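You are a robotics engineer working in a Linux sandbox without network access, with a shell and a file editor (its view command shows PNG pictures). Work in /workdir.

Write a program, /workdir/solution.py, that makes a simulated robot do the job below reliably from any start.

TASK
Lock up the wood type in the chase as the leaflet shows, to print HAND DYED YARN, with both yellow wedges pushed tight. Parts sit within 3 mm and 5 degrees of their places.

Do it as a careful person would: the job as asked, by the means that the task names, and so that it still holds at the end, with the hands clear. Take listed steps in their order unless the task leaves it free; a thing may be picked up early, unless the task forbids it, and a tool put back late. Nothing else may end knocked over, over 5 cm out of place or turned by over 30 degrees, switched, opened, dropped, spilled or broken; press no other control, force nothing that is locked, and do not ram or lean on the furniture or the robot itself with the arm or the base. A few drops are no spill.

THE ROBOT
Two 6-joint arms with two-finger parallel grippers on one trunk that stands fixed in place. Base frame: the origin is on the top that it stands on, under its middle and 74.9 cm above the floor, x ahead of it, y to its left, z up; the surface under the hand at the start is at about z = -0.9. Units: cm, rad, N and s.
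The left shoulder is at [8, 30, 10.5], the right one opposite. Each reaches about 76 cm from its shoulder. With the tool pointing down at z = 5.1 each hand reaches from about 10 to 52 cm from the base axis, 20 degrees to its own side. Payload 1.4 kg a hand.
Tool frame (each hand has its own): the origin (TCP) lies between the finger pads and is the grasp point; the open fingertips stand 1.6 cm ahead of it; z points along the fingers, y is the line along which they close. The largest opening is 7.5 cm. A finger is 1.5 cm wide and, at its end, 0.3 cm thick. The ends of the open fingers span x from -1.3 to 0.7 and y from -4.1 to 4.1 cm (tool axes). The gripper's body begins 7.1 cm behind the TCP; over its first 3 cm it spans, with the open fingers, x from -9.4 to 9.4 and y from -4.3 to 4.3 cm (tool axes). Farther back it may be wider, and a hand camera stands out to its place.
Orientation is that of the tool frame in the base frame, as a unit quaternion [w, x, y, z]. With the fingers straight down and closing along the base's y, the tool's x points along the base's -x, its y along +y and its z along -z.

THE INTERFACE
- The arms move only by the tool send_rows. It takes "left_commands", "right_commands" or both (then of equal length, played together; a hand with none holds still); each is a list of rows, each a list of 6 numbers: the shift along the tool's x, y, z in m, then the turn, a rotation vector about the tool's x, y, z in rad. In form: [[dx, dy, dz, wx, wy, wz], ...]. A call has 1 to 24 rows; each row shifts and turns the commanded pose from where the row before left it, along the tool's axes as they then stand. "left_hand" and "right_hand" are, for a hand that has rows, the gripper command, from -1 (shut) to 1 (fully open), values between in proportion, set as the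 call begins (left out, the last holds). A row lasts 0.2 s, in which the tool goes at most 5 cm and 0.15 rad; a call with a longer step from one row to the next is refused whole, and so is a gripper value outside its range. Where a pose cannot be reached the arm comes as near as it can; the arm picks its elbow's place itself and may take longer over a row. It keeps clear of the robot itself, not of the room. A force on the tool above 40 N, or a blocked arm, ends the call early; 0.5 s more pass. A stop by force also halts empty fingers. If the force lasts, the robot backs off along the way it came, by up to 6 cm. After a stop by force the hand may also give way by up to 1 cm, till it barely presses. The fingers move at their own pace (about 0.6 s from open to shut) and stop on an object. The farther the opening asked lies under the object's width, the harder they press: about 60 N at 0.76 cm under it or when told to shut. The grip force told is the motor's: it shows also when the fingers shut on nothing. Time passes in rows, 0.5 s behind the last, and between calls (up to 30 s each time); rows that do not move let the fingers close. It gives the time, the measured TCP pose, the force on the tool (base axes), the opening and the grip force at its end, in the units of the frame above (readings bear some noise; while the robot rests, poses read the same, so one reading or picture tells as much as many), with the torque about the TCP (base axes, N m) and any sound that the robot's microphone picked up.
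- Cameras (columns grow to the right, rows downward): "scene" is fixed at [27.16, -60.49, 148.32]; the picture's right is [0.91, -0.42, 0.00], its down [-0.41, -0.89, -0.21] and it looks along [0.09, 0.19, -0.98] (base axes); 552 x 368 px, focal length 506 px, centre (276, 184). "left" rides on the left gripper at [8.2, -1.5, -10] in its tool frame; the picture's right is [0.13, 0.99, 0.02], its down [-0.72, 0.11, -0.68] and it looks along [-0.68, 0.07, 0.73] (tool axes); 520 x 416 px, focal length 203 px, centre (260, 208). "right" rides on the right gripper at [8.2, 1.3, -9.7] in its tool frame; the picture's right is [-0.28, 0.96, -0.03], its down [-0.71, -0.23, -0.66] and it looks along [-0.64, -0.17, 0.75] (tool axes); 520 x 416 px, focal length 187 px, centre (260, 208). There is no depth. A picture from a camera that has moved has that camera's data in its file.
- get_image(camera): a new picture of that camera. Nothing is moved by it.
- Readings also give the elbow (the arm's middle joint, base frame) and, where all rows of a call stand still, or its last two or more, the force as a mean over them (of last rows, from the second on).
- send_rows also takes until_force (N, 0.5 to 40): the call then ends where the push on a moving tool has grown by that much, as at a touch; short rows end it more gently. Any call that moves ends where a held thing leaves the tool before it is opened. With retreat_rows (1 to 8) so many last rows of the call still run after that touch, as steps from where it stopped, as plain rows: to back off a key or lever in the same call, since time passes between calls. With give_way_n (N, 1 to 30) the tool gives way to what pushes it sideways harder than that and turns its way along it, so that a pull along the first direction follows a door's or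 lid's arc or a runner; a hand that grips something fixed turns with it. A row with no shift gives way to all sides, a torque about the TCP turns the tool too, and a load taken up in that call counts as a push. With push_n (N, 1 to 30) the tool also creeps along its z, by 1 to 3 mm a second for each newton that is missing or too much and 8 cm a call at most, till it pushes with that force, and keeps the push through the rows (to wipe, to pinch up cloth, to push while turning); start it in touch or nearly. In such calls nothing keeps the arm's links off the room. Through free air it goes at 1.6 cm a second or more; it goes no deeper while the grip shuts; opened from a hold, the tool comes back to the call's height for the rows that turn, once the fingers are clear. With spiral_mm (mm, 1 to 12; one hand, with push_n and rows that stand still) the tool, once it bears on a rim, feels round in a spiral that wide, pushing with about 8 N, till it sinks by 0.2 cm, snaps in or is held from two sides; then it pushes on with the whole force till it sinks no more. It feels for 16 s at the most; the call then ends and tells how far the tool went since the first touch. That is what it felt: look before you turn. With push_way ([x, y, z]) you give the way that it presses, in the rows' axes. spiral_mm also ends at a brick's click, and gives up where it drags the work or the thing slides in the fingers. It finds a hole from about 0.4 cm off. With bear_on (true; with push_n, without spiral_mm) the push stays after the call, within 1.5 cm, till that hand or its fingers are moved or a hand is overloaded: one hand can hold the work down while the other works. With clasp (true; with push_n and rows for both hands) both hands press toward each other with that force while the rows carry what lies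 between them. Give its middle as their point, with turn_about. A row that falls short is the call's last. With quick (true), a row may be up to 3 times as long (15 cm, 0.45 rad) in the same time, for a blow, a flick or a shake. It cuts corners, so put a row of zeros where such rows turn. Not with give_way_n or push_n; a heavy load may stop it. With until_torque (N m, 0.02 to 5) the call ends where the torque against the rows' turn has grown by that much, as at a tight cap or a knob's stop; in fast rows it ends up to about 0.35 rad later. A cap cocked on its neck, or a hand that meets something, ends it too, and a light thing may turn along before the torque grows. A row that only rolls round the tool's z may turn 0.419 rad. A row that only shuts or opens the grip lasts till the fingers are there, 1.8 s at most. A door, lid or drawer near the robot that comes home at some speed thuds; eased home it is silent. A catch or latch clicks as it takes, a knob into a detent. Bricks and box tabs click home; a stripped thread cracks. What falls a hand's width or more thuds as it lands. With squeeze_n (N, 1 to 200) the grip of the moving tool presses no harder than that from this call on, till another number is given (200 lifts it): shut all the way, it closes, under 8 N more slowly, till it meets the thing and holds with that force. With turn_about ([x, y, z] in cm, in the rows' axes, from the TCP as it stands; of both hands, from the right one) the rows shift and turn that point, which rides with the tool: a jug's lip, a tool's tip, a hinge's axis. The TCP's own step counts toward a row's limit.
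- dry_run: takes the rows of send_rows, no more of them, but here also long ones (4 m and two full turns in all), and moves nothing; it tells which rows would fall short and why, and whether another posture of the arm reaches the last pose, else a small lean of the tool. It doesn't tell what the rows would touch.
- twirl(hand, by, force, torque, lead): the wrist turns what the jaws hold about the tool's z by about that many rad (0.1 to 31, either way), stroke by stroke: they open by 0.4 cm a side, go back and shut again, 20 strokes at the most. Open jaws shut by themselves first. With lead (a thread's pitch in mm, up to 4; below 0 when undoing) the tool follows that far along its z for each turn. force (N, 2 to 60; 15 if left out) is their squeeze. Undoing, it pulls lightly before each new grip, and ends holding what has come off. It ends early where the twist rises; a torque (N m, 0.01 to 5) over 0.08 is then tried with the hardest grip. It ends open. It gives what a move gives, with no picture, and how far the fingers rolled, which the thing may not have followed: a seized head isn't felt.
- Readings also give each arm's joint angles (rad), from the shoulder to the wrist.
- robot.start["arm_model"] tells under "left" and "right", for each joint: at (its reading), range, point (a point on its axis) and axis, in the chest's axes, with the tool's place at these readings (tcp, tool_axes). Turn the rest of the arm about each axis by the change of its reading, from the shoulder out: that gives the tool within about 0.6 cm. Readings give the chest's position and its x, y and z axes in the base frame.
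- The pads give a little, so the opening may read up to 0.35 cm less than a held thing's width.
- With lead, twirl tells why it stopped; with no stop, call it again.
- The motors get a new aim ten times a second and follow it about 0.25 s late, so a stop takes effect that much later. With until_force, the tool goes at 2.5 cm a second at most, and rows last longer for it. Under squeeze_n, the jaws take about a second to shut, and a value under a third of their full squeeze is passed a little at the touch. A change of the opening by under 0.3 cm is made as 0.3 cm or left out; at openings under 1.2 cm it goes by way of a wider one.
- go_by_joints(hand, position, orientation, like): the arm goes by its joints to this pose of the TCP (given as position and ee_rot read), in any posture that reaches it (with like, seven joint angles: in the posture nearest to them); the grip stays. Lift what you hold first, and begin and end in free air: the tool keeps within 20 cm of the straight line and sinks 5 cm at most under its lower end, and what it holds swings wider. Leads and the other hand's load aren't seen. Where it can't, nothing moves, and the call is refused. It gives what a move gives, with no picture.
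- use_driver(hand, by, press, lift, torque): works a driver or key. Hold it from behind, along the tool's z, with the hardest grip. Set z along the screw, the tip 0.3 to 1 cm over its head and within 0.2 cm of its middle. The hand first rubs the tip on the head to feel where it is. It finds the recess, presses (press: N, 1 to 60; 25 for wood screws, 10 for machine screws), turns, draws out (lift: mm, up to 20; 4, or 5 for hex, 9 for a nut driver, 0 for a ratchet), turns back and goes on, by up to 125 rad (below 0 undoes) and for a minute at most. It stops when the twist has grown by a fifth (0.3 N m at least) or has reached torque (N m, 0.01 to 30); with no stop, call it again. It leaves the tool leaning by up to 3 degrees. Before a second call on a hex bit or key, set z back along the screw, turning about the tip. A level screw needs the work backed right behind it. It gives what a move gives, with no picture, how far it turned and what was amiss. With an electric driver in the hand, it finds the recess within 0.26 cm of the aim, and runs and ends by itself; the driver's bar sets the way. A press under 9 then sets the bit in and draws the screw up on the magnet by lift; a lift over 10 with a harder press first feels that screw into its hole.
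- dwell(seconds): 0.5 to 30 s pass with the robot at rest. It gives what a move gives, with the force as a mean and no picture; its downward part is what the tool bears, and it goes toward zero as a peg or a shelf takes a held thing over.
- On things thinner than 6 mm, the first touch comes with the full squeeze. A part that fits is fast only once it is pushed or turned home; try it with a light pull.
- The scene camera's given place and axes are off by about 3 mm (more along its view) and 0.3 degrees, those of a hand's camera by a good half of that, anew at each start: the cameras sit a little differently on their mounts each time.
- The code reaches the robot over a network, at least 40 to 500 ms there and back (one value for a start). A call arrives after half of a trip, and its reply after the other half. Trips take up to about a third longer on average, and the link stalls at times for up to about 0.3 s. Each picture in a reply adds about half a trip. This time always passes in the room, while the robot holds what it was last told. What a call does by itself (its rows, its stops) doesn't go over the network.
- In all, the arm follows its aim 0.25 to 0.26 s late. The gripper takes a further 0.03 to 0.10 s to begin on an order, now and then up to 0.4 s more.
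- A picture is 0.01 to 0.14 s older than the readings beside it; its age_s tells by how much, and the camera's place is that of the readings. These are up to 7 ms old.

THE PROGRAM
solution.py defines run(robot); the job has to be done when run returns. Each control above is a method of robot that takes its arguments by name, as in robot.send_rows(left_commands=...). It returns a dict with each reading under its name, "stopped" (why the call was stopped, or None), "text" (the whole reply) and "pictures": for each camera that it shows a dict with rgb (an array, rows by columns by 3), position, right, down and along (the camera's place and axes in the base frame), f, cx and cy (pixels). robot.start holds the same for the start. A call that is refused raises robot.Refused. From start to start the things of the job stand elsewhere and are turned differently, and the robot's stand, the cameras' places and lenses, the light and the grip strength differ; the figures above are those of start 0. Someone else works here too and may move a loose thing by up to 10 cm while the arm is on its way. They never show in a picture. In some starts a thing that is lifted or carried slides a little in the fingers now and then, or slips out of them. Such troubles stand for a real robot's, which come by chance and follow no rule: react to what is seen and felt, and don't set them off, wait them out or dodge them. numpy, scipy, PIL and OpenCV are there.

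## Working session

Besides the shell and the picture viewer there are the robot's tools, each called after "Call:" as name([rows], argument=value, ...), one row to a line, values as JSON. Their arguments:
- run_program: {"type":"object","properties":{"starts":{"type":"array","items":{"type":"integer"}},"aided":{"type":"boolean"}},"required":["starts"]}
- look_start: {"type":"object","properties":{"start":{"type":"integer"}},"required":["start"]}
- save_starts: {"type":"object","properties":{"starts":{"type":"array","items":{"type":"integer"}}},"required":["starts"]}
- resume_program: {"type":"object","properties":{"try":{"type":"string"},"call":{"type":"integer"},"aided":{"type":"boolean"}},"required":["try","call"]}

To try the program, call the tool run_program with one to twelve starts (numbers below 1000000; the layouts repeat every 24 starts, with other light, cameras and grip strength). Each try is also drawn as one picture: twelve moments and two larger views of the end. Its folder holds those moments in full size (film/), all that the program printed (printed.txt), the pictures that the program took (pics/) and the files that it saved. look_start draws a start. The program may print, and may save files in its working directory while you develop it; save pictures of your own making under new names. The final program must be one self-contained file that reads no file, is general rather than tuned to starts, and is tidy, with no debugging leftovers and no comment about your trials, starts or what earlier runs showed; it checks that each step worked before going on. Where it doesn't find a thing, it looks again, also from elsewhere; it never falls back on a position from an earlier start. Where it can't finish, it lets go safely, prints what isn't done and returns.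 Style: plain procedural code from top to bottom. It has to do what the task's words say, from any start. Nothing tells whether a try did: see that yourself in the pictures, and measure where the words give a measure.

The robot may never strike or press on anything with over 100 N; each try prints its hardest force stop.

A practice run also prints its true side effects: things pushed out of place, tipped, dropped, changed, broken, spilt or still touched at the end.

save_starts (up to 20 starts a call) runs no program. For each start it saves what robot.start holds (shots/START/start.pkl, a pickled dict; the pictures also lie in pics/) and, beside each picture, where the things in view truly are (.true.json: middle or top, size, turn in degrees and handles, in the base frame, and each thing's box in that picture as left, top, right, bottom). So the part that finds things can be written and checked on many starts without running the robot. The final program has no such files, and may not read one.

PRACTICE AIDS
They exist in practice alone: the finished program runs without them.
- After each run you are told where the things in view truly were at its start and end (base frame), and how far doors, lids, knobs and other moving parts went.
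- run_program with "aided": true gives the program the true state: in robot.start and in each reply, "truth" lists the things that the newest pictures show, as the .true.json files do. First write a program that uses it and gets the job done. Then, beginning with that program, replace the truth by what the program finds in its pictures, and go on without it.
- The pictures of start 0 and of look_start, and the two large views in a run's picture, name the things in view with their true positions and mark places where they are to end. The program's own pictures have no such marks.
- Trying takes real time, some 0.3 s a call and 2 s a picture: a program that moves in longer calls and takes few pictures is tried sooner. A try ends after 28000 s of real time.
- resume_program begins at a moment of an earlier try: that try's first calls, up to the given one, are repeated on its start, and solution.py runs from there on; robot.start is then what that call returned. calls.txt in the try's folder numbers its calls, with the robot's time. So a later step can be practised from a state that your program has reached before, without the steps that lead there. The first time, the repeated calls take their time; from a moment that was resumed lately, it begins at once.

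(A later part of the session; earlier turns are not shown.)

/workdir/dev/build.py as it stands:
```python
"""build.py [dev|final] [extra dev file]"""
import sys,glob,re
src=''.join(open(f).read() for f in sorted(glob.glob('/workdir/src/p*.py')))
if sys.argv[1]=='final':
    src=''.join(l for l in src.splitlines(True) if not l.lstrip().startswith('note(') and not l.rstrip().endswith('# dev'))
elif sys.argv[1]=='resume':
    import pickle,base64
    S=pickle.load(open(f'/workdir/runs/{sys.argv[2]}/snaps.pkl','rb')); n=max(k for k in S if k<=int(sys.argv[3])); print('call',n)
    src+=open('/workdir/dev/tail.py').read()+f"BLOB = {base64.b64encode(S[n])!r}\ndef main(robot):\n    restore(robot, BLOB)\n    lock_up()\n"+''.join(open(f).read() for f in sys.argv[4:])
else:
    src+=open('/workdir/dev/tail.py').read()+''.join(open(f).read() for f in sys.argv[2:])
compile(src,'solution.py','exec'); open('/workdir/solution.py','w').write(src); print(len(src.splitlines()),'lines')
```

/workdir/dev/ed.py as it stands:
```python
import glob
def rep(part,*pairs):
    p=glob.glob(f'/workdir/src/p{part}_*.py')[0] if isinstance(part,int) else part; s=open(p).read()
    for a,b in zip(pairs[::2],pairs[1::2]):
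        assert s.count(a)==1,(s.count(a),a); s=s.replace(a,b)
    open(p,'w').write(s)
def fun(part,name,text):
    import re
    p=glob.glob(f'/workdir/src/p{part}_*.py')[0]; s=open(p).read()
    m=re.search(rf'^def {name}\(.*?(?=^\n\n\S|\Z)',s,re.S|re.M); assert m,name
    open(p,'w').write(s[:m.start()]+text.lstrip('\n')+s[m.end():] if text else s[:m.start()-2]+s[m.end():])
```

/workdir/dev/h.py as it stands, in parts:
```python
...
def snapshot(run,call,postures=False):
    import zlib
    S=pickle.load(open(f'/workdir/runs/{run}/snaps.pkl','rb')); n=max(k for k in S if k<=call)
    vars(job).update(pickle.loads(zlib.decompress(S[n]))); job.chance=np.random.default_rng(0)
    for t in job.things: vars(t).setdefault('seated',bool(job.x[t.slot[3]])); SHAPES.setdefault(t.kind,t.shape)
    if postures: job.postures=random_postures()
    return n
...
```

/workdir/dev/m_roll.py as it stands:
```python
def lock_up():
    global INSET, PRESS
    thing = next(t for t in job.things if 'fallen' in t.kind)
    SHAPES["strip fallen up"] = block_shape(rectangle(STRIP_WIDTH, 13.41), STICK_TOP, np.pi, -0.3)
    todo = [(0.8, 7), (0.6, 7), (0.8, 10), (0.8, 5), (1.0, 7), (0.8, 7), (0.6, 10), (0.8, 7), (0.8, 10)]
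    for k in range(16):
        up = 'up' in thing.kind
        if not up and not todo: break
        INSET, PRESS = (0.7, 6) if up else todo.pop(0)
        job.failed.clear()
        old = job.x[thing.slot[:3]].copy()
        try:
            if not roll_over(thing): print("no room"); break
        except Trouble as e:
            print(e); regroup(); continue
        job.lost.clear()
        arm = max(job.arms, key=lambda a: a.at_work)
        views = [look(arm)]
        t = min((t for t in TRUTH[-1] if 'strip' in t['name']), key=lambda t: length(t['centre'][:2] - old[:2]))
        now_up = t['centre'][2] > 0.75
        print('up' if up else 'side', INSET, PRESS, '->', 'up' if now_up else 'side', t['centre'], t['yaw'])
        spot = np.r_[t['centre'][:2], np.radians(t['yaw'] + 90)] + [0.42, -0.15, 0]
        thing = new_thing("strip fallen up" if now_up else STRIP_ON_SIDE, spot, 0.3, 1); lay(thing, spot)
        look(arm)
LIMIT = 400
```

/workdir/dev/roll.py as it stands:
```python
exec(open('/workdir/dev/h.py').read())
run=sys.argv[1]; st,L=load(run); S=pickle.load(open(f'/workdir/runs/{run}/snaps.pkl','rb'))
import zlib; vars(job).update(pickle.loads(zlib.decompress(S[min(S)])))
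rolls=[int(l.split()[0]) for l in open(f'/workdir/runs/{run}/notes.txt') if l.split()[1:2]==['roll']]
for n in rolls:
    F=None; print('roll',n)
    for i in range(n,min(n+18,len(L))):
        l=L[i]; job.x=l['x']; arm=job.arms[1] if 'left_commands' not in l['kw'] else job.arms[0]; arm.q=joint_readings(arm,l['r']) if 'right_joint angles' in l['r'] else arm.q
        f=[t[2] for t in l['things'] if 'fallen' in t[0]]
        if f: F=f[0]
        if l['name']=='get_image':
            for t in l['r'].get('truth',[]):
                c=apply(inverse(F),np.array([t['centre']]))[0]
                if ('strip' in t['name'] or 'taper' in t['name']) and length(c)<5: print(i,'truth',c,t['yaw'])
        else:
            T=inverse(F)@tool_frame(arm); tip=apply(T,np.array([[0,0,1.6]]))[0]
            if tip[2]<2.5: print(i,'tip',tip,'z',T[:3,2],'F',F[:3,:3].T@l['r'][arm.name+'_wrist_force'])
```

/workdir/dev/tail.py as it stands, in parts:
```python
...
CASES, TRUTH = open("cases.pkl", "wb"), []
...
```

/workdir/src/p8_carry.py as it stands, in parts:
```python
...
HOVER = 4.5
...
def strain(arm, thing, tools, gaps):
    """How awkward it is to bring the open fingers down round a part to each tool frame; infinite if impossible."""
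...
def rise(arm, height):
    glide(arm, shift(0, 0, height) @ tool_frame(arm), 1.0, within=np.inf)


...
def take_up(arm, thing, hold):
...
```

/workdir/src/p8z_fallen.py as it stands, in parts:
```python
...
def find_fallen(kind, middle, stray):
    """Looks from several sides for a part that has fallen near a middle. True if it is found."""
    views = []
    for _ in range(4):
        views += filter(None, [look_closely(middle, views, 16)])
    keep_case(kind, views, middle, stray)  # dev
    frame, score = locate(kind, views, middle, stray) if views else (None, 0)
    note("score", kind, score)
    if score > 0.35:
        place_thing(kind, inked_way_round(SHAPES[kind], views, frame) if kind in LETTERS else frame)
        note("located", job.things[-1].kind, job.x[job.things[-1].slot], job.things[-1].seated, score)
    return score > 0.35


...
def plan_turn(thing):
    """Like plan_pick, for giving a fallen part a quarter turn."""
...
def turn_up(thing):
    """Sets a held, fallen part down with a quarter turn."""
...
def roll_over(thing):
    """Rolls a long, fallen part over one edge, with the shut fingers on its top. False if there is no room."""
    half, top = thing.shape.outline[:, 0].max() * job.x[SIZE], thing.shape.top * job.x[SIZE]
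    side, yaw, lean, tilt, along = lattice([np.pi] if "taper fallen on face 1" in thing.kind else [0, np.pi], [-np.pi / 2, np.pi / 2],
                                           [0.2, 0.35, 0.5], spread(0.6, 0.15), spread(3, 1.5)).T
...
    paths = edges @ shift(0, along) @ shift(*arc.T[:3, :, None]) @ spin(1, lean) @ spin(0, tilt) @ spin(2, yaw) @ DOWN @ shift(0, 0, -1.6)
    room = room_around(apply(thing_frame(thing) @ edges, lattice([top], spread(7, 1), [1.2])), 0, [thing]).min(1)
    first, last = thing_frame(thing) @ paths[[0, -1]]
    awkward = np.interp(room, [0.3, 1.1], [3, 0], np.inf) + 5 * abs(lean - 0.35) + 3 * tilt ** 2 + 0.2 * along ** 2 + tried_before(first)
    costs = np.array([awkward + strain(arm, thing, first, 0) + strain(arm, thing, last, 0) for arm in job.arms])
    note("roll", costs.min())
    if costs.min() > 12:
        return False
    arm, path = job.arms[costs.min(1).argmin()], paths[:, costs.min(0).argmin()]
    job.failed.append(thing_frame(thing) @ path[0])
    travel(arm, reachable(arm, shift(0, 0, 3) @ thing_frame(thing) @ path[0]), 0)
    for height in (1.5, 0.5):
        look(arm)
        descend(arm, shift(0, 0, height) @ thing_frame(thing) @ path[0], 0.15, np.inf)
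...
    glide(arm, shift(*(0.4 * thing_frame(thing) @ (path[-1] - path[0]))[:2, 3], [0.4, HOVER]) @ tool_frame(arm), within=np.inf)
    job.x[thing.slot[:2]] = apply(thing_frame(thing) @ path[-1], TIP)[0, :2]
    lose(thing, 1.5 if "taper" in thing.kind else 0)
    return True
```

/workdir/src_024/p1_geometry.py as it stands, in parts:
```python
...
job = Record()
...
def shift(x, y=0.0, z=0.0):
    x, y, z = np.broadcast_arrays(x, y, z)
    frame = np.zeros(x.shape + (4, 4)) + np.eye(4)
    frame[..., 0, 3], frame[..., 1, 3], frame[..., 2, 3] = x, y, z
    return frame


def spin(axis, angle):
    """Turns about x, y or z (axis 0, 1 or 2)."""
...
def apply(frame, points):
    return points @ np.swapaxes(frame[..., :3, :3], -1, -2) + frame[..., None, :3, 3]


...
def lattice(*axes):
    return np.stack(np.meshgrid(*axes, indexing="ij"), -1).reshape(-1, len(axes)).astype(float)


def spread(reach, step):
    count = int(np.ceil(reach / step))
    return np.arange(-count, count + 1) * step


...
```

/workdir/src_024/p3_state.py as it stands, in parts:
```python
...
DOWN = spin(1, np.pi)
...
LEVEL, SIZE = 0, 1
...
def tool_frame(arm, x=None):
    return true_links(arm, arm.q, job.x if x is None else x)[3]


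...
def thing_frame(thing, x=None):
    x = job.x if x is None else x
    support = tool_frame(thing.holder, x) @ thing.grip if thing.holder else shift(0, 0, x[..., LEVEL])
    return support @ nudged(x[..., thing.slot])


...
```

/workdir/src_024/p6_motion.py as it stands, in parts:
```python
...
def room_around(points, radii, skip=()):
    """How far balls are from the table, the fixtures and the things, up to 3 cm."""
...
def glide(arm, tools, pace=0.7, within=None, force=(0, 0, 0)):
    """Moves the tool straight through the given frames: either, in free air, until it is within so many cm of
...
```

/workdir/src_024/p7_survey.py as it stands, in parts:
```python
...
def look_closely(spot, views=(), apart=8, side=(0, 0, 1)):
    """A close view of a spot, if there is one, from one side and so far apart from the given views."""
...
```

```bash
cd /workdir && cp runs/027_start55/snaps.pkl runs/028_start55/snaps.pkl && python dev/roll.py 028_start55 | grep -v truth | head -30
```

```text
roll 0
5 tip [-0.28 -0.19  2.37] z [ 0.19  0.14 -0.97] F [ 1.11 -1.82  0.2 ]
8 tip [-0.17 -0.09  1.6 ] z [ 0.2   0.15 -0.97] F [-1.45  5.03  0.1 ]
9 tip [ 0.04 -0.13  1.73] z [ 0.2   0.14 -0.97] F [ 0.81 -3.72 -0.5 ]
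10 tip [0.01 0.12 1.85] z [ 0.2   0.15 -0.97] F [ 0.51 -6.96 -1.4 ]
11 tip [-0.04 -0.04  1.82] z [ 0.19  0.15 -0.97] F [-0.55 -2.52 -0.8 ]
12 tip [-0.22 -0.14  1.5 ] z [ 0.19  0.15 -0.97] F [-0.98  1.68  2.9 ]
13 tip [-0.63 -0.14  1.47] z [ 0.24  0.15 -0.96] F [ 2.46 -6.14 -0.4 ]
roll 17
21 tip [ 0.32 -0.02  1.99] z [-0.19 -0.15 -0.97] F [ 1.17  2.14 -0.4 ]
22 tip [0.39 0.21 1.45] z [-0.19 -0.15 -0.97] F [-0.63  7.25 -1.  ]
23 tip [0.69 0.15 1.44] z [-0.24 -0.14 -0.96] F [-1.25 -3.83  2.8 ]
31 tip [ 0.15 -0.07  1.82] z [-0.2  -0.15 -0.97] F [ 0.43  2.81 -0.3 ]
32 tip [0.23 0.08 1.51] z [-0.19 -0.15 -0.97] F [0.21 4.24 0.6 ]
33 tip [0.43 0.08 1.47] z [-0.24 -0.15 -0.96] F [-2.75  5.73  1.4 ]
roll 27
31 tip [ 0.15 -0.07  1.82] z [-0.2  -0.15 -0.97] F [ 0.43  2.81 -0.3 ]
32 tip [0.23 0.08 1.51] z [-0.19 -0.15 -0.97] F [0.21 4.24 0.6 ]
33 tip [0.43 0.08 1.47] z [-0.24 -0.15 -0.96] F [-2.75  5.73  1.4 ]
41 tip [ 0.2  -0.05  2.06] z [-0.2  -0.15 -0.97] F [ 0.23 -2.49 -0.4 ]
42 tip [0.2  0.06 1.59] z [-0.2  -0.15 -0.97] F [-0.71  4.21 -2.1 ]
43 tip [0.02 0.01 1.71] z [-0.2  -0.15 -0.97] F [-0.89  4.72 -0.9 ]
44 tip [0.17 0.09 1.44] z [-0.19 -0.15 -0.97] F [ 0.86 -1.11  2.4 ]
roll 37
41 tip [ 0.2  -0.05  2.06] z [-0.2  -0.15 -0.97] F [ 0.23 -2.49 -0.4 ]
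42 tip [0.2  0.06 1.59] z [-0.2  -0.15 -0.97] F [-0.71  4.21 -2.1 ]
43 tip [0.02 0.01 1.71] z [-0.2  -0.15 -0.97] F [-0.89  4.72 -0.9 ]
44 tip [0.17 0.09 1.44] z [-0.19 -0.15 -0.97] F [ 0.86 -1.11  2.4 ]
45 tip [0.59 0.05 1.42] z [-0.24 -0.14 -0.96] F [-1.1   6.14  0.8 ]
53 tip [-0.11 -0.1   1.71] z [-0.2  -0.15 -0.97] F [0.  0.  0.1]
```

```bash
cd /workdir && cat > /tmp/e.py <<'EOF'
exec(open('dev/ed.py').read())
F='src/p8z_fallen.py'
rep(F,'''    edges, arc = spin(2, side) @ shift(half), spin(1, np.linspace(0, 1.35, 5)) @ [-INSET, 0, top, 1]
    paths = edges @ shift(0, along) @ shift(*arc.T[:3, :, None]) @''','''    edges = spin(2, side) @ shift(half)
    paths = edges @ shift([[-INSET], [FAR]], along, top) @''','''    glide(arm, thing_frame(thing) @ path[0], 0.3, force=(0, 0, -PRESS))
    glide(arm, thing_frame(thing) @ path[1:], 0.2, force=(0, 0, -PRESS))
    glide(arm, shift(*(0.4 * thing_frame(thing) @ (path[-1] - path[0]))[:2, 3], [0.4, HOVER]) @ tool_frame(arm), within=np.inf)
''','''    for tool in thing_frame(thing) @ path:
        glide(arm, tool, 0.25, force=(0, 0, -PRESS))
    rise(arm, HOVER)
''')
rep('dev/m_roll.py','global INSET, PRESS','global INSET, PRESS, FAR','INSET, PRESS = (0.7, 6)','INSET, PRESS, FAR = (0.7, 5, 2.5)',
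'[(0.8, 7), (0.6, 7), (0.8, 10), (0.8, 5), (1.0, 7), (0.8, 7), (0.6, 10), (0.8, 7), (0.8, 10)]','[(0.8, 5, 2.6), (0.7, 4, 2.6), (0.8, 6, 3), (0.8, 5, 2.6), (0.9, 4, 2.6), (0.7, 5, 2.2), (0.8, 5, 2.6), (0.8, 4, 2.6)]')
EOF
python /tmp/e.py; python dev/build.py resume 024_start55 450 dev/m_roll.py
```

```text
call 450
2634 lines
```

Call:
resume_program(try="024_start55", call=450, aided=true)

```text
start 55: the program ran to its end; ended at 1699 s after 129 calls; force stops 0; side effects: none; picture: runs/029_start55/film.png
truly, at the start (base frame, cm): iron chase middle [41.0, -19.7, 0.9], turned -38.0 degrees; letter d block middle [81.5, -21.2, 1.2], turned 28.0 degrees; letter n block middle [33.2, 1.0, 1.2], turned 123.0 degrees; letter a block middle [17.8, -29.6, 1.2], turned 110.0 degrees; letter h block middle [24.2, -37.8, 1.2], turned -104.0 degrees; furniture strip middle [56.8, -30.4, 0.9], turned -120.0 degrees; letter e block middle [14.7, -19.6, 1.2], turned -29.0 degrees; letter y block middle [0.2, -14.5, 1.2], turned 81.0 degrees; letter d block middle [22.1, 13.3, 1.2], turned -22.0 degrees; furniture strip middle [78.5, -38.0, 0.9], turned 63.0 degrees; letter n block middle [33.6, -46.2, 1.2], turned 37.0 degrees; letter r block middle [15.5, -4.5, 1.2], turned 110.0 degrees; letter a block middle [13.8, 9.5, 1.2], turned -67.0 degrees; letter y block middle [27.1, -9.9, 1.2], turned 169.0 degrees; dark taper stick middle [32.7, -34.8, 0.9], turned -24.0 degrees; red taper stick middle [63.1, -56.3, 0.9], turned 153.0 degrees
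truly, at the end (base frame, cm): iron chase middle [41.0, -19.7, 0.9], turned -38.0 degrees; letter d block middle [81.5, -21.2, 1.2], turned 28.0 degrees; letter n block middle [42.7, -11.6, 1.7], turned -38.0 degrees; letter a block middle [17.8, -29.6, 1.2], turned 110.0 degrees; letter h block middle [48.2, -15.9, 1.7], turned -38.0 degrees; furniture strip middle [41.4, 0.0, 0.6], turned -44.0 degrees; letter d block middle [21.1, -21.1, 1.2], turned -174.0 degrees; letter y block middle [0.2, -14.5, 1.2], turned 81.0 degrees; letter d block middle [40.0, -9.6, 1.7], turned -38.0 degrees; furniture strip middle [78.5, -38.0, 0.9], turned 63.0 degrees; letter n block middle [33.6, -46.2, 1.2], turned 37.0 degrees; letter r block middle [15.5, -4.5, 1.2], turned 110.0 degrees; letter a block middle [45.4, -13.8, 1.7], turned -38.0 degrees; letter y block middle [27.1, -9.9, 1.2], turned 169.0 degrees; dark taper stick middle [32.7, -34.8, 0.9], turned -24.0 degrees; red taper stick middle [63.1, -56.3, 0.9], turned 153.0 degrees
side 0.8 5 -> side [40.4, -1.2, 0.6] -42.0
side 0.7 4 -> side [40.4, -1.2, 0.6] -41.0
side 0.8 6 -> side [40.2, -1.4, 0.6] -41.0
side 0.8 5 -> side [40.4, -1.2, 0.6] -41.0
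side 0.9 4 -> up [39.5, -2.3, 0.9] -42.0
up 0.7 5 -> side [39.8, -1.7, 0.6] -44.0
side 0.7 5 -> up [40.7, -0.8, 0.9] -44.0
up 0.7 5 -> side [41.4, 0.0, 0.6] -45.0
side 0.8 5 -> side [41.4, 0.0, 0.6] -45.0
side 0.8 4 -> side [41.4, 0.0, 0.6] -44.0
calls 129 real 201 cpu 14 mem 169
```

```bash
cd /workdir && cp runs/027_start55/snaps.pkl runs/029_start55/snaps.pkl && sed -i 's/for i in range(n,min(n+18,len(L))):/for i in range(n,min([n+18,len(L)]+[r for r in rolls if r>n])):/' dev/roll.py && python dev/roll.py 029_start55 | grep -v truth | awk '/^roll/{if(a)print a"\n"b"\n"c; print; next}{a=b;b=c;c=$0}END{print a"\n"b"\n"c}'
```

```text
roll 0
10 tip [-0.09  2.88  1.77] z [ 0.19  0.29 -0.94] F [ 0.35 -6.82 -1.4 ]
11 tip [-0.24  2.87  1.56] z [ 0.19  0.29 -0.94] F [-1.44  2.2   1.8 ]
12 tip [-2.76  2.61  0.49] z [ 0.21  0.27 -0.94] F [-0.14  0.01 -2.3 ]
roll 16
20 tip [ 0.11 -1.45  1.74] z [-0.2  -0.14 -0.97] F [-0.72  8.11 -1.8 ]
21 tip [ 0.27 -1.53  1.46] z [-0.19 -0.16 -0.97] F [0.76 2.44 0.5 ]
22 tip [ 3.16 -1.44  0.71] z [-0.21 -0.14 -0.97] F [ 0.76 -0.39 -0.4 ]
roll 26
33 tip [-0.11  0.02  1.85] z [ 0.34  0.   -0.94] F [ 2.2  -1.13  0.3 ]
34 tip [-0.12 -0.05  1.54] z [ 0.34 -0.   -0.94] F [-1.34  0.15  0.  ]
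35 tip [-3.94  0.07  0.43] z [ 0.34  0.   -0.94] F [-0.57 -0.11 -1.1 ]
roll 39
47 tip [ 0.08 -1.48  1.6 ] z [-0.2  -0.15 -0.97] F [-0.46 -0.53  0.8 ]
48 tip [ 0.03 -1.44  1.54] z [-0.2  -0.15 -0.97] F [ 0.41 -5.2   2.6 ]
49 tip [ 2.88 -1.32  0.73] z [-0.21 -0.13 -0.97] F [-1.42  6.98 -1.9 ]
roll 53
62 tip [-0.03  0.08  1.85] z [ 0.34  0.   -0.94] F [1.93 0.23 0.8 ]
63 tip [-0.04  0.03  1.47] z [ 0.34 -0.   -0.94] F [2.3  0.56 0.3 ]
64 tip [-3.61  0.13  0.69] z [ 0.33  0.01 -0.94] F [-1.57  0.88 -0.8 ]
roll 68
76 tip [-0.04  0.05  2.19] z [-0.2  -0.15 -0.97] F [-0.11  1.78 -0.2 ]
77 tip [-0.03  0.11  2.02] z [-0.19 -0.15 -0.97] F [ 0.12 -5.11  3.9 ]
78 tip [3.03 0.22 0.94] z [-0.19 -0.13 -0.97] F [-0.8  0.9 -0.8]
roll 82
86 tip [0.08 0.02 1.68] z [-0.2  -0.15 -0.97] F [ 1.03 -3.05  0.5 ]
87 tip [0.17 0.15 1.47] z [-0.2  -0.14 -0.97] F [-0.26 -4.74  1.9 ]
88 tip [2.62 0.33 0.45] z [-0.21 -0.12 -0.97] F [ 1.69 -8.01 -0.5 ]
roll 92
99 tip [-0.06 -1.57  2.38] z [-0.2  -0.15 -0.97] F [ 0.23 -4.25  1.5 ]
100 tip [ 0.   -1.38  1.91] z [-0.19 -0.15 -0.97] F [ 0.41 -1.42  3.1 ]
101 tip [ 2.67 -1.2   0.68] z [-0.2  -0.12 -0.97] F [ 0.62 -1.63 -0.2 ]
roll 105
112 tip [-0.06 -0.07  1.81] z [ 0.34 -0.   -0.94] F [-1.2  -0.35 -0.4 ]
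113 tip [-0.27 -0.07  1.44] z [ 0.34 -0.01 -0.94] F [-3.47 -0.76  0.  ]
114 tip [-3.69  0.08  0.48] z [ 0.33  0.   -0.94] F [-2.41 -0.41 -1.9 ]
roll 118
123 tip [-0.15  0.11  1.81] z [ 0.34  0.   -0.94] F [-3.39 -0.15 -1.  ]
124 tip [-0.15  0.14  1.49] z [ 0.34  0.   -0.94] F [0.71 0.14 1.5 ]
125 tip [-3.81  0.01  0.43] z [ 0.33  0.   -0.95] F [-0.85  0.42 -2.2 ]
```

```bash
cd /workdir && cat > /tmp/e.py <<'EOF'
exec(open('dev/ed.py').read())
F='src/p8z_fallen.py'
rep(F,'''shift([[-INSET], [FAR]], along, top)''','''shift([[-INSET], [FAR]], along, [[top], [END]])''','[0.2, 0.35, 0.5], spread(0.6','[LEAN], spread(0.6')
rep('dev/m_roll.py','global INSET, PRESS, FAR','global INSET, PRESS, FAR, END, LEAN','INSET, PRESS, FAR = (0.7, 5, 2.5)','INSET, PRESS, FAR, END, LEAN = (0.7, 5, 2.5, 1.7, 0.3)',
'[(0.8, 5, 2.6), (0.7, 4, 2.6), (0.8, 6, 3), (0.8, 5, 2.6), (0.9, 4, 2.6), (0.7, 5, 2.2), (0.8, 5, 2.6), (0.8, 4, 2.6)]',
'[(1.3, 4, 2.6, 0.5, 0.3), (1.3, 4, 2.6, 0.5, 0), (0.5, 9, 2.6, 0.5, 0), (0.9, 8, 3.5, 0.5, 0.3)] * 3','range(16)','range(26)',"INSET, PRESS, '->'","INSET, PRESS, LEAN, '->'")
EOF
python /tmp/e.py; python dev/build.py resume 024_start55 450 dev/m_roll.py
```

```text
call 450
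2634 lines
```

Call:
resume_program(try="024_start55", call=450, aided=true)

```text
start 55: the program ran to its end; ended at 1390 s after 0 calls; force stops 0; side effects: none; picture: runs/030_start55/film.png
truly, at the start (base frame, cm): iron chase middle [41.0, -19.7, 0.9], turned -38.0 degrees; letter d block middle [81.5, -21.2, 1.2], turned 28.0 degrees; letter n block middle [33.2, 1.0, 1.2], turned 123.0 degrees; letter a block middle [17.8, -29.6, 1.2], turned 110.0 degrees; letter h block middle [24.2, -37.8, 1.2], turned -104.0 degrees; furniture strip middle [56.8, -30.4, 0.9], turned -120.0 degrees; letter e block middle [14.7, -19.6, 1.2], turned -29.0 degrees; letter y block middle [0.2, -14.5, 1.2], turned 81.0 degrees; letter d block middle [22.1, 13.3, 1.2], turned -22.0 degrees; furniture strip middle [78.5, -38.0, 0.9], turned 63.0 degrees; letter n block middle [33.6, -46.2, 1.2], turned 37.0 degrees; letter r block middle [15.5, -4.5, 1.2], turned 110.0 degrees; letter a block middle [13.8, 9.5, 1.2], turned -67.0 degrees; letter y block middle [27.1, -9.9, 1.2], turned 169.0 degrees; dark taper stick middle [32.7, -34.8, 0.9], turned -24.0 degrees; red taper stick middle [63.1, -56.3, 0.9], turned 153.0 degrees
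truly, at the end (base frame, cm): iron chase middle [41.0, -19.7, 0.9], turned -38.0 degrees; letter d block middle [81.5, -21.2, 1.2], turned 28.0 degrees; letter n block middle [42.7, -11.6, 1.7], turned -38.0 degrees; letter a block middle [17.8, -29.6, 1.2], turned 110.0 degrees; letter h block middle [48.2, -15.9, 1.7], turned -38.0 degrees; furniture strip middle [40.3, -1.3, 0.6], turned -42.0 degrees; letter d block middle [21.1, -21.1, 1.2], turned -174.0 degrees; letter y block middle [0.2, -14.5, 1.2], turned 81.0 degrees; letter d block middle [40.0, -9.6, 1.7], turned -38.0 degrees; furniture strip middle [78.5, -38.0, 0.9], turned 63.0 degrees; letter n block middle [33.6, -46.2, 1.2], turned 37.0 degrees; letter r block middle [15.5, -4.5, 1.2], turned 110.0 degrees; letter a block middle [45.4, -13.8, 1.7], turned -38.0 degrees; letter y block middle [27.1, -9.9, 1.2], turned 169.0 degrees; dark taper stick middle [32.7, -34.8, 0.9], turned -24.0 degrees; red taper stick middle [63.1, -56.3, 0.9], turned 153.0 degrees
no room
calls 0 real 0 cpu 0 mem 122
```

```bash
cd /workdir && cat runs/030_start55/notes.txt | head -3; grep -n "def roll_over" -A28 src/p8z_fallen.py | cut -c1-200; grep -n "todo" dev/m_roll.py
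```

```text
0 roll inf
206:def roll_over(thing):
207-    """Rolls a long, fallen part over one edge, with the shut fingers on its top. False if there is no room."""
208-    half, top = thing.shape.outline[:, 0].max() * job.x[SIZE], thing.shape.top * job.x[SIZE]
209-    side, yaw, lean, tilt, along = lattice([np.pi] if "taper fallen on face 1" in thing.kind else [0, np.pi], [-np.pi / 2, np.pi / 2],
210-                                           [LEAN], spread(0.6, 0.15), spread(3, 1.5)).T
211-    edges = spin(2, side) @ shift(half)
212-    paths = edges @ shift([[-INSET], [FAR]], along, [[top], [END]]) @ spin(1, lean) @ spin(0, tilt) @ spin(2, yaw) @ DOWN @ shift(0, 0, -1.6)
213-    room = room_around(apply(thing_frame(thing) @ edges, lattice([top], spread(7, 1), [1.2])), 0, [thing]).min(1)
214-    first, last = thing_frame(thing) @ paths[[0, -1]]
215-    awkward = np.interp(room, [0.3, 1.1], [3, 0], np.inf) + 5 * abs(lean - 0.35) + 3 * tilt ** 2 + 0.2 * along ** 2 + tried_before(first)
216-    costs = np.array([awkward + strain(arm, thing, first, 0) + strain(arm, thing, last, 0) for arm in job.arms])
217-    note("roll", costs.min())
218-    if costs.min() > 12:
219-        return False
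220-    arm, path = job.arms[costs.min(1).argmin()], paths[:, costs.min(0).argmin()]
221-    job.failed.append(thing_frame(thing) @ path[0])
222-    travel(arm, reachable(arm, shift(0, 0, 3) @ thing_frame(thing) @ path[0]), 0)
223-    for height in (1.5, 0.5):
224-        look(arm)
225-        descend(arm, shift(0, 0, height) @ thing_frame(thing) @ path[0], 0.15, np.inf)
226-    for tool in thing_frame(thing) @ path:
227-        glide(arm, tool, 0.25, force=(0, 0, -PRESS))
228-    rise(arm, HOVER)
229-    job.x[thing.slot[:2]] = apply(thing_frame(thing) @ path[-1], TIP)[0, :2]
230-    lose(thing, 1.5 if "taper" in thing.kind else 0)
231-    return True
6:    todo = [(1.3, 4, 2.6, 0.5, 0.3), (1.3, 4, 2.6, 0.5, 0), (0.5, 9, 2.6, 0.5, 0), (0.9, 8, 3.5, 0.5, 0.3)] * 3
9:        if not up and not todo: break
10:        INSET, PRESS, FAR, END, LEAN = (0.7, 5, 2.5, 1.7, 0.3) if up else todo.pop(0)
```

```bash
cd /workdir && cat > /tmp/t.py <<'EOF'
exec(open('/workdir/dev/h.py').read())
snapshot('024_start55',450,True)
thing = next(t for t in job.things if 'fallen' in t.kind)
half, top = thing.shape.outline[:, 0].max() * job.x[SIZE], thing.shape.top * job.x[SIZE]
side, yaw, lean, tilt, along = lattice([0, np.pi], [-np.pi / 2, np.pi / 2],[0.3], spread(0.6, 0.15), spread(3, 1.5)).T
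edges = spin(2, side) @ shift(half)
paths = edges @ shift([[-1.3], [2.6]], along, [[top], [.5]]) @ spin(1, lean) @ spin(0, tilt) @ spin(2, yaw) @ DOWN @ shift(0, 0, -1.6)
room = room_around(apply(thing_frame(thing) @ edges, lattice([top], spread(7, 1), [1.2])), 0, [thing]).min(1)
first, last = thing_frame(thing) @ paths[[0, -1]]
print(np.unique(room))
for arm in job.arms:
  for s in (0,np.pi): print(strain(arm, thing, first, 0)[side==s].min(),strain(arm, thing, last, 0)[side==s].min())
EOF
python /tmp/t.py
```

```text
[0.2 1.2]
0.0 1.1001504815068333
0.0 inf
0.0 0.6110839062254887
inf inf
```

```bash
cd /workdir && cat > /tmp/e.py <<'EOF'
exec(open('dev/ed.py').read())
rep('dev/m_roll.py','''            if not roll_over(thing): print("no room"); break
''','''            for _ in range(4):
                if roll_over(thing): break
                print("no room"); _, arm, hold, _ = plan_turn(thing); take_up(arm, thing, hold); turn_up(thing); old = job.x[thing.slot[:3]].copy()
''','LIMIT = 400','LIMIT = 500')
EOF
python /tmp/e.py; python dev/build.py resume 024_start55 450 dev/m_roll.py
```

```text
call 450
2636 lines
```

Call:
resume_program(try="024_start55", call=450, aided=true)

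```text
start 55: the program ran to its end; ended at 1874 s after 202 calls; force stops 0; side effects: none; picture: runs/031_start55/film.png
truly, at the start (base frame, cm): iron chase middle [41.0, -19.7, 0.9], turned -38.0 degrees; letter d block middle [81.5, -21.2, 1.2], turned 28.0 degrees; letter n block middle [33.2, 1.0, 1.2], turned 123.0 degrees; letter a block middle [17.8, -29.6, 1.2], turned 110.0 degrees; letter h block middle [24.2, -37.8, 1.2], turned -104.0 degrees; furniture strip middle [56.8, -30.4, 0.9], turned -120.0 degrees; letter e block middle [14.7, -19.6, 1.2], turned -29.0 degrees; letter y block middle [0.2, -14.5, 1.2], turned 81.0 degrees; letter d block middle [22.1, 13.3, 1.2], turned -22.0 degrees; furniture strip middle [78.5, -38.0, 0.9], turned 63.0 degrees; letter n block middle [33.6, -46.2, 1.2], turned 37.0 degrees; letter r block middle [15.5, -4.5, 1.2], turned 110.0 degrees; letter a block middle [13.8, 9.5, 1.2], turned -67.0 degrees; letter y block middle [27.1, -9.9, 1.2], turned 169.0 degrees; dark taper stick middle [32.7, -34.8, 0.9], turned -24.0 degrees; red taper stick middle [63.1, -56.3, 0.9], turned 153.0 degrees
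truly, at the end (base frame, cm): iron chase middle [41.0, -19.7, 0.9], turned -38.0 degrees; letter d block middle [81.5, -21.2, 1.2], turned 28.0 degrees; letter n block middle [42.7, -11.6, 1.7], turned -38.0 degrees; letter h block middle [48.2, -15.9, 1.7], turned -38.0 degrees; furniture strip middle [31.9, -1.8, 0.6], turned 20.0 degrees; letter d block middle [40.0, -9.6, 1.7], turned -38.0 degrees; furniture strip middle [78.5, -38.0, 0.9], turned 63.0 degrees; letter n block middle [33.6, -46.2, 1.2], turned 37.0 degrees; letter r block middle [15.5, -4.5, 1.2], turned 110.0 degrees; letter a block middle [45.4, -13.8, 1.7], turned -38.0 degrees; letter y block middle [27.1, -9.9, 1.2], turned 169.0 degrees; dark taper stick middle [32.7, -34.8, 0.9], turned -24.0 degrees; red taper stick middle [63.1, -56.3, 0.9], turned 153.0 degrees; wedge quoin middle [63.3, -17.0, 1.0], turned -50.0 degrees; wedge quoin middle [69.4, -10.4, 1.0], turned -31.0 degrees; letter s block middle [25.0, 2.1, 1.1], turned -30.0 degrees
no room
side 1.3 4 0.3 -> side [32.8, -3.0, 0.6] 20.0
side 1.3 4 0 -> side [32.0, -1.2, 0.6] 21.0
side 0.5 9 0 -> up [32.3, -2.1, 0.9] 22.0
up 0.7 5 0.3 -> side [31.9, -1.1, 0.6] 20.0
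side 0.9 8 0.3 -> side [31.9, -1.1, 0.6] 20.0
side 1.3 4 0.3 -> side [31.9, -1.3, 0.6] 20.0
side 1.3 4 0 -> side [32.6, -3.0, 0.6] 23.0
side 0.5 9 0 -> side [32.6, -2.9, 0.6] 23.0
side 0.9 8 0.3 -> side [32.5, -2.8, 0.6] 23.0
side 1.3 4 0.3 -> side [32.5, -2.7, 0.6] 23.0
side 1.3 4 0 -> side [31.6, -0.9, 0.6] 21.0
side 0.5 9 0 -> up [32.2, -2.4, 0.9] 21.0
up 0.7 5 0.3 -> side [31.8, -1.4, 0.6] 20.0
side 0.9 8 0.3 -> up [32.3, -2.8, 0.9] 20.0
up 0.7 5 0.3 -> side [31.9, -1.8, 0.6] 20.0
calls 202 real 296 cpu 22 mem 160
```

```bash
cd /workdir && cat > /tmp/e.py <<'EOF'
exec(open('dev/ed.py').read())
F='src/p8z_fallen.py'
rep(F,'@ spin(0, tilt) @ spin(2, yaw) @ DOWN @ shift(0, 0, -1.6)','@ spin(0, tilt) @ shift(-2.25, 0, 1.6) @ spin(2, yaw) @ DOWN','first, 0)','first, 4.5)','last, 0)','last, 4.5)','path[0]), 0)','path[0]), 4.5)','5 * abs(lean - 0.35)','5 * abs(lean)')
rep('dev/m_roll.py','(0.7, 5, 2.5, 1.7, 0.3)','(0.7, 5, 1.5, 1.5, 0.05)',
'[(1.3, 4, 2.6, 0.5, 0.3), (1.3, 4, 2.6, 0.5, 0), (0.5, 9, 2.6, 0.5, 0), (0.9, 8, 3.5, 0.5, 0.3)] * 3',
'[(0.55, 6, 2.0, 0.7, 0), (0.75, 6, 2.0, 0.7, 0), (0.55, 9, 2.3, 0.7, 0), (0.65, 6, 2, 0.7, 0.15)] * 3')
EOF
python /tmp/e.py; python dev/build.py resume 024_start55 450 dev/m_roll.py
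```

```text
call 450
2636 lines
```

Call:
resume_program(try="024_start55", call=450, aided=true)

```text
start 55: the program ran to its end; ended at 1592 s after 89 calls; force stops 1, the hardest at 40 N; side effects: none; picture: runs/032_start55/film.png
truly, at the start (base frame, cm): iron chase middle [41.0, -19.7, 0.9], turned -38.0 degrees; letter d block middle [81.5, -21.2, 1.2], turned 28.0 degrees; letter n block middle [33.2, 1.0, 1.2], turned 123.0 degrees; letter a block middle [17.8, -29.6, 1.2], turned 110.0 degrees; letter h block middle [24.2, -37.8, 1.2], turned -104.0 degrees; furniture strip middle [56.8, -30.4, 0.9], turned -120.0 degrees; letter e block middle [14.7, -19.6, 1.2], turned -29.0 degrees; letter y block middle [0.2, -14.5, 1.2], turned 81.0 degrees; letter d block middle [22.1, 13.3, 1.2], turned -22.0 degrees; furniture strip middle [78.5, -38.0, 0.9], turned 63.0 degrees; letter n block middle [33.6, -46.2, 1.2], turned 37.0 degrees; letter r block middle [15.5, -4.5, 1.2], turned 110.0 degrees; letter a block middle [13.8, 9.5, 1.2], turned -67.0 degrees; letter y block middle [27.1, -9.9, 1.2], turned 169.0 degrees; dark taper stick middle [32.7, -34.8, 0.9], turned -24.0 degrees; red taper stick middle [63.1, -56.3, 0.9], turned 153.0 degrees
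truly, at the end (base frame, cm): 
side 0.55 6 0 -> side [41.6, 0.2, 0.6] -43.0
no room
side 0.75 6 0 -> side [30.5, -4.0, 0.6] -172.0
stopped in row 2 (left hand): the force on the tool passed its limit at 40 N (the readings are from after the stop); the commanded pose is now the measured one
side 0.65 6 0.15 -> up [30.3, -2.6, 0.9] -172.0
up 0.7 5 0.05 -> side [30.2, -2.8, 0.6] -177.0
CRASH ValueError('min() iterable argument is empty')
calls 89 real 138 cpu 8 mem 155
```

```bash
cd /workdir && grep -v -E "^ |descend" runs/032_start55/notes.txt | cut -c1-420 | head -20; cp runs/027_start55/snaps.pkl runs/032_start55/snaps.pkl; python dev/roll.py 032_start55 | head -70
```

```text
0 roll 0.45
13 roll inf
24 grip strip fallen on face 1 1.81 1.73
25 turn 30.96 [30.86 -2.46 -0.28] 1.00
28 slid -0.01 0.47 0.47
30 slid 0.06 0.45 0.45
36 roll 0.00
48 roll 0.00
55 STOP stopped in row 2 (left hand): the force on the tool passed its limit at 40 N (the readings are from after the stop); the commanded pose is now the measured one 199, 1.302, 1.566, -0.003] right_elbow: [-0.51, -24.41, 34.7] left joints allow a turn about the tool's z of: [3.142, -1.047] chest position: [0.0, 0.0, 10.51] chest axes: [[1.0, 0.0, 0.0], [0.0, 1.0, 0.0], [0.0, 0.0, 1.0]] stops so far: 1, the hardest
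57 roll 0.75
58 anchor [-0.   -0.01 -0.   -0.   -0.   -0.  ]
69 roll 0.25
80 roll 0.00
89 Traceback (most recent call last):
ValueError: min() iterable argument is empty

roll 0
2 truth [ 0.39 -1.73  0.88] -42.0
4 truth [ 0.25 -1.83  0.88] -42.0
5 tip [ 2.06 -1.48  1.43] z [ 0.01 -0.   -1.  ] F [-1.05  0.26  0.  ]
6 tip [ 1.96 -1.54  1.49] z [ 0.01 -0.   -1.  ] F [ 1.73 -0.86 -0.8 ]
7 tip [ 1.95 -1.36  1.77] z [ 0. -0. -1.] F [-1.58 -0.49  0.  ]
8 tip [ 2.26 -1.48  1.38] z [ 0.01 -0.   -1.  ] F [ 1.12 -0.19 -0.7 ]
9 tip [ 0.14 -1.48  1.44] z [ 0.02 -0.01 -1.  ] F [ 2.43  0.46 -1.  ]
11 truth [-1.8  -0.58  0.88] -43.0
12 truth [-0.18  0.41  0.88] -43.0
roll 13
15 truth [-0.19  0.49  0.88] -43.0
18 tip [-0.13 -1.63  2.49] z [-0.01  0.   -1.  ] F [-3.4  -0.15 -1.1 ]
20 truth [-0.19  0.46  0.88] -43.0
21 tip [-0.22 -1.67  0.52] z [-0.01  0.   -1.  ] F [-3.59  0.5  -1.  ]
22 tip [ 0.09 -1.54  0.55] z [ 0. -0. -1.] F [-2.27 -0.05 -0.6 ]
23 tip [ 0.07 -1.67  0.56] z [ 0. -0. -1.] F [-1.42 -0.23 -0.3 ]
25 tip [-8.15  0.45  0.91] z [-0.  0. -1.] F [ 4.26  0.24 -0.01]
26 tip [-7.63 -2.86  0.14] z [-0.   -0.01 -1.  ] F [-0.01  0.81 -0.4 ]
27 truth [-0.22 -0.5   0.82] -172.0
28 tip [-0.1  -1.64 -0.81] z [-0.  0. -1.] F [ 0.28 -0.13 -0.3 ]
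29 truth [-0.13 -0.42  0.86] -172.0
30 tip [ 0.04 -1.7   0.34] z [-0. -0. -1.] F [ 0.52  0.14 -0.  ]
roll 36
38 truth [-0.32 -0.5   0.88] -172.0
40 truth [-0.23 -0.38  0.88] -172.0
41 tip [-2.23  0.01  1.52] z [-0.01 -0.   -1.  ] F [-1.96 -1.05 -1.5 ]
42 tip [-2.06  0.03  1.87] z [ 0. -0. -1.] F [-0.74  0.5  -0.6 ]
43 tip [-2.34 -0.    1.39] z [-0.01  0.   -1.  ] F [-3.44 -3.06 -0.9 ]
44 tip [-0.44 -0.21  1.4 ] z [-0.03 -0.02 -1.  ] F [0.04 1.81 3.8 ]
46 truth [ 1.48 -0.52  0.88] -172.0
47 truth [-0.21 -0.4   0.89] -172.0
roll 48
49 truth [-0.21 -0.37  0.89] -172.0
52 truth [-0.2  -0.39  0.89] -172.0
53 tip [ 1.95 -0.02  1.78] z [ 0.  0. -1.] F [ 0.66  0.42 -0.1 ]
54 tip [1.74 0.02 1.35] z [-0.01  0.   -1.  ] F [0.06 1.2  1.1 ]
roll 57
59 truth [-0.19 -0.4   0.89] -172.0
62 truth [-0.19 -0.4   0.89] -172.0
63 tip [1.95 0.05 2.06] z [ 0.15  0.   -0.99] F [-0.2   0.03 -0.8 ]
64 tip [1.85 0.04 1.75] z [ 0.14  0.   -0.99] F [ 0.77 -0.31  1.9 ]
65 tip [-0.55 -0.36  0.62] z [ 0.14 -0.01 -0.99] F [4.18 2.56 0.  ]
67 truth [-1.6  -0.42  1.19] -172.0
68 truth [-0.21 -0.4   1.19] -172.0
roll 69
70 truth [-0.18 -0.44  1.19] -172.0
73 truth [-0.18 -0.43  1.19] -172.0
74 tip [-2.41 -0.    2.36] z [-0.05  0.   -1.  ] F [-2.67 -1.87 -1.  ]
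75 tip [-2.35 -0.    2.02] z [-0.06 -0.   -1.  ] F [-2.29 -1.31  0.9 ]
76 tip [-0.34 -0.09  0.82] z [-0.07 -0.01 -1.  ] F [ 4.42  2.14 -0.4 ]
78 truth [ 0.01 -0.56  0.89] -177.0
79 truth [-0.17 -0.41  0.89] -177.0
roll 80
81 truth [-0.19 -0.47  0.89] -177.0
83 truth [-0.18 -0.46  0.89] -177.0
84 tip [-1.92  0.08  1.75] z [-0.  0. -1.] F [-1.15 -0.84 -1.3 ]
85 tip [-1.95  0.03  1.4 ] z [-0. -0. -1.] F [-0.54 -0.77 -0.5 ]
86 tip [0.01 0.   0.38] z [-0.02 -0.02 -1.  ] F [2.11 1.89 0.7 ]
```

```bash
cd /workdir && cat > /tmp/e.py <<'EOF'
exec(open('dev/ed.py').read())
F='src/p8z_fallen.py'
rep(F,'''    for tool in thing_frame(thing) @ path:
        glide(arm, tool, 0.25, force=(0, 0, -PRESS))
''','''    for tool, force in zip(thing_frame(thing) @ path, (3, PRESS)):
        glide(arm, tool, 0.25, force=(0, 0, -force))
''')
rep('dev/m_roll.py',
'[(0.55, 6, 2.0, 0.7, 0), (0.75, 6, 2.0, 0.7, 0), (0.55, 9, 2.3, 0.7, 0), (0.65, 6, 2, 0.7, 0.15)] * 3',
'[(0.65, 6, 2, 0.7, 0.15), (0.8, 6, 2, 0.7, 0.25), (0.55, 5, 1.6, 0.7, 0.15)] * 4',
"        t = min((t for t in TRUTH[-1]","        look_closely(old)\n        t = min((t for t in TRUTH[-1] + TRUTH[-2]")
EOF
python /tmp/e.py; python dev/build.py resume 024_start55 450 dev/m_roll.py
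```

```text
call 450
2637 lines
```

Call:
resume_program(try="024_start55", call=450, aided=true)

```text
start 55: the program ran to its end; ended at 1454 s after 27 calls; force stops 1, the hardest at 40 N; side effects: none; picture: runs/033_start55/film.png
truly, at the start (base frame, cm): iron chase middle [41.0, -19.7, 0.9], turned -38.0 degrees; letter d block middle [81.5, -21.2, 1.2], turned 28.0 degrees; letter n block middle [33.2, 1.0, 1.2], turned 123.0 degrees; letter a block middle [17.8, -29.6, 1.2], turned 110.0 degrees; letter h block middle [24.2, -37.8, 1.2], turned -104.0 degrees; furniture strip middle [56.8, -30.4, 0.9], turned -120.0 degrees; letter e block middle [14.7, -19.6, 1.2], turned -29.0 degrees; letter y block middle [0.2, -14.5, 1.2], turned 81.0 degrees; letter d block middle [22.1, 13.3, 1.2], turned -22.0 degrees; furniture strip middle [78.5, -38.0, 0.9], turned 63.0 degrees; letter n block middle [33.6, -46.2, 1.2], turned 37.0 degrees; letter r block middle [15.5, -4.5, 1.2], turned 110.0 degrees; letter a block middle [13.8, 9.5, 1.2], turned -67.0 degrees; letter y block middle [27.1, -9.9, 1.2], turned 169.0 degrees; dark taper stick middle [32.7, -34.8, 0.9], turned -24.0 degrees; red taper stick middle [63.1, -56.3, 0.9], turned 153.0 degrees
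truly, at the end (base frame, cm): iron chase middle [41.0, -19.7, 0.9], turned -38.0 degrees; letter d block middle [81.5, -21.2, 1.2], turned 28.0 degrees; letter n block middle [42.7, -11.6, 1.7], turned -38.0 degrees; letter h block middle [48.2, -15.9, 1.7], turned -38.0 degrees; furniture strip middle [42.7, 1.4, 0.9], turned -38.0 degrees; letter d block middle [21.1, -21.1, 1.2], turned -174.0 degrees; letter e block middle [14.7, -19.6, 1.2], turned -29.0 degrees; letter y block middle [0.2, -14.5, 1.2], turned 81.0 degrees; letter d block middle [40.0, -9.6, 1.7], turned -38.0 degrees; furniture strip middle [78.5, -38.0, 0.9], turned 63.0 degrees; letter n block middle [33.6, -46.2, 1.2], turned 37.0 degrees; letter r block middle [15.5, -4.5, 1.2], turned 110.0 degrees; letter a block middle [45.4, -13.8, 1.7], turned -38.0 degrees; letter y block middle [27.1, -9.9, 1.2], turned 169.0 degrees; dark taper stick middle [32.7, -34.8, 0.9], turned -24.0 degrees; red taper stick middle [63.1, -56.3, 0.9], turned 153.0 degrees
stopped in row 17 (left hand): the force on the tool passed its limit at 40 N (the readings are from after the stop); the commanded pose is now the measured one
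side 0.8 6 0.25 -> up [42.7, 1.4, 0.9] -38.0
no room
CRASH TypeError("'NoneType' object is not subscriptable")
calls 27 real 44 cpu 2 mem 146
```

```bash
cd /workdir && cat > /tmp/e.py <<'EOF'
exec(open('dev/ed.py').read())
rep('dev/m_roll.py',
'[(0.65, 6, 2, 0.7, 0.15), (0.8, 6, 2, 0.7, 0.25), (0.55, 5, 1.6, 0.7, 0.15)] * 4','[(0.65, 5, 1.8, 1.2, 0.15), (0.8, 5, 1.8, 1.2, 0.25), (0.7, 4, 1.6, 1.0, 0.2)] * 4',
"                if roll_over(thing): break","                if (k or _) and roll_over(thing): break")
EOF
python /tmp/e.py; python dev/build.py resume 024_start55 450 dev/m_roll.py
```

```text
call 450
2637 lines
```

Call:
resume_program(try="024_start55", call=450, aided=true)

```text
start 55: the program ran to its end; ended at 1881 s after 210 calls; force stops 0; side effects: none; picture: runs/034_start55/film.png
truly, at the start (base frame, cm): iron chase middle [41.0, -19.7, 0.9], turned -38.0 degrees; letter d block middle [81.5, -21.2, 1.2], turned 28.0 degrees; letter n block middle [33.2, 1.0, 1.2], turned 123.0 degrees; letter a block middle [17.8, -29.6, 1.2], turned 110.0 degrees; letter h block middle [24.2, -37.8, 1.2], turned -104.0 degrees; furniture strip middle [56.8, -30.4, 0.9], turned -120.0 degrees; letter e block middle [14.7, -19.6, 1.2], turned -29.0 degrees; letter y block middle [0.2, -14.5, 1.2], turned 81.0 degrees; letter d block middle [22.1, 13.3, 1.2], turned -22.0 degrees; furniture strip middle [78.5, -38.0, 0.9], turned 63.0 degrees; letter n block middle [33.6, -46.2, 1.2], turned 37.0 degrees; letter r block middle [15.5, -4.5, 1.2], turned 110.0 degrees; letter a block middle [13.8, 9.5, 1.2], turned -67.0 degrees; letter y block middle [27.1, -9.9, 1.2], turned 169.0 degrees; dark taper stick middle [32.7,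 -34.8, 0.9], turned -24.0 degrees; red taper stick middle [63.1, -56.3, 0.9], turned 153.0 degrees
truly, at the end (base frame, cm): iron chase middle [41.0, -19.7, 0.9], turned -38.0 degrees; letter d block middle [81.5, -21.2, 1.2], turned 28.0 degrees; letter n block middle [42.7, -11.6, 1.7], turned -38.0 degrees; letter a block middle [17.8, -29.6, 1.2], turned 110.0 degrees; letter h block middle [48.2, -15.9, 1.7], turned -38.0 degrees; furniture strip middle [32.0, -1.2, 0.6], turned 22.0 degrees; letter d block middle [21.1, -21.1, 1.2], turned -174.0 degrees; letter e block middle [14.7, -19.6, 1.2], turned -29.0 degrees; letter d block middle [40.0, -9.6, 1.7], turned -38.0 degrees; furniture strip middle [78.5, -38.0, 0.9], turned 63.0 degrees; letter n block middle [33.6, -46.2, 1.2], turned 37.0 degrees; letter r block middle [15.5, -4.5, 1.2], turned 110.0 degrees; letter a block middle [45.4, -13.8, 1.7], turned -38.0 degrees; letter y block middle [27.1, -9.9, 1.2], turned 169.0 degrees; dark taper stick middle [32.7, -34.8, 0.9], turned -24.0 degrees; red taper stick middle [63.1, -56.3, 0.9], turned 153.0 degrees
no room
side 0.65 5 0.15 -> side [33.0, -3.2, 0.6] 20.0
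side 0.8 5 0.25 -> up [32.4, -1.8, 0.9] 20.0
up 0.7 5 0.05 -> side [32.0, -0.8, 0.6] 21.0
side 0.7 4 0.2 -> side [32.1, -1.0, 0.6] 21.0
side 0.65 5 0.15 -> side [32.1, -1.0, 0.6] 22.0
side 0.8 5 0.25 -> side [32.0, -1.1, 0.6] 22.0
side 0.7 4 0.2 -> side [32.1, -1.2, 0.6] 22.0
side 0.65 5 0.15 -> side [32.1, -1.3, 0.6] 22.0
side 0.8 5 0.25 -> side [32.0, -1.2, 0.6] 22.0
side 0.7 4 0.2 -> side [32.1, -1.3, 0.6] 22.0
side 0.65 5 0.15 -> side [32.1, -1.3, 0.6] 22.0
side 0.8 5 0.25 -> side [32.1, -1.4, 0.6] 22.0
side 0.7 4 0.2 -> side [32.0, -1.2, 0.6] 22.0
calls 210 real 328 cpu 20 mem 158
```

```bash
cd /workdir && cat > /tmp/e.py <<'EOF'
exec(open('dev/ed.py').read())
F='src/p8z_fallen.py'
rep(F,'@ spin(0, tilt) @ shift(-2.25, 0, 1.6) @ spin(2, yaw) @ DOWN','@ spin(0, tilt) @ spin(2, yaw) @ DOWN @ shift(0, 0, -1.6)','first, 4.5)','first, 0)','last, 4.5)','last, 0)','path[0]), 4.5)','path[0]), 0)')
rep('dev/m_roll.py',
'[(0.65, 5, 1.8, 1.2, 0.15), (0.8, 5, 1.8, 1.2, 0.25), (0.7, 4, 1.6, 1.0, 0.2)] * 4','[(0.3, 8, 2.0, 0.5, 0), (0.45, 8, 2.2, 0.5, 0.15), (0.45, 10, 2.4, 0.5, 0.3)] * 5','range(26)','range(31)')
EOF
python /tmp/e.py; python dev/build.py resume 024_start55 450 dev/m_roll.py
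```

```text
call 450
2637 lines
```

Call:
resume_program(try="024_start55", call=450, aided=true)

```text
start 55: the program ran to its end; ended at 1538 s after 61 calls; force stops 0; side effects: none; picture: runs/035_start55/film.png
truly, at the start (base frame, cm): iron chase middle [41.0, -19.7, 0.9], turned -38.0 degrees; letter d block middle [81.5, -21.2, 1.2], turned 28.0 degrees; letter n block middle [33.2, 1.0, 1.2], turned 123.0 degrees; letter a block middle [17.8, -29.6, 1.2], turned 110.0 degrees; letter h block middle [24.2, -37.8, 1.2], turned -104.0 degrees; furniture strip middle [56.8, -30.4, 0.9], turned -120.0 degrees; letter e block middle [14.7, -19.6, 1.2], turned -29.0 degrees; letter y block middle [0.2, -14.5, 1.2], turned 81.0 degrees; letter d block middle [22.1, 13.3, 1.2], turned -22.0 degrees; furniture strip middle [78.5, -38.0, 0.9], turned 63.0 degrees; letter n block middle [33.6, -46.2, 1.2], turned 37.0 degrees; letter r block middle [15.5, -4.5, 1.2], turned 110.0 degrees; letter a block middle [13.8, 9.5, 1.2], turned -67.0 degrees; letter y block middle [27.1, -9.9, 1.2], turned 169.0 degrees; dark taper stick middle [32.7, -34.8, 0.9], turned -24.0 degrees; red taper stick middle [63.1, -56.3, 0.9], turned 153.0 degrees
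truly, at the end (base frame, cm): 
no room
side 0.3 8 0 -> side [32.8, -3.2, 0.6] 22.0
side 0.45 8 0.15 -> side [32.8, -3.2, 0.6] 22.0
CRASH ValueError('min() iterable argument is empty')
calls 61 real 99 cpu 6 mem 159
```

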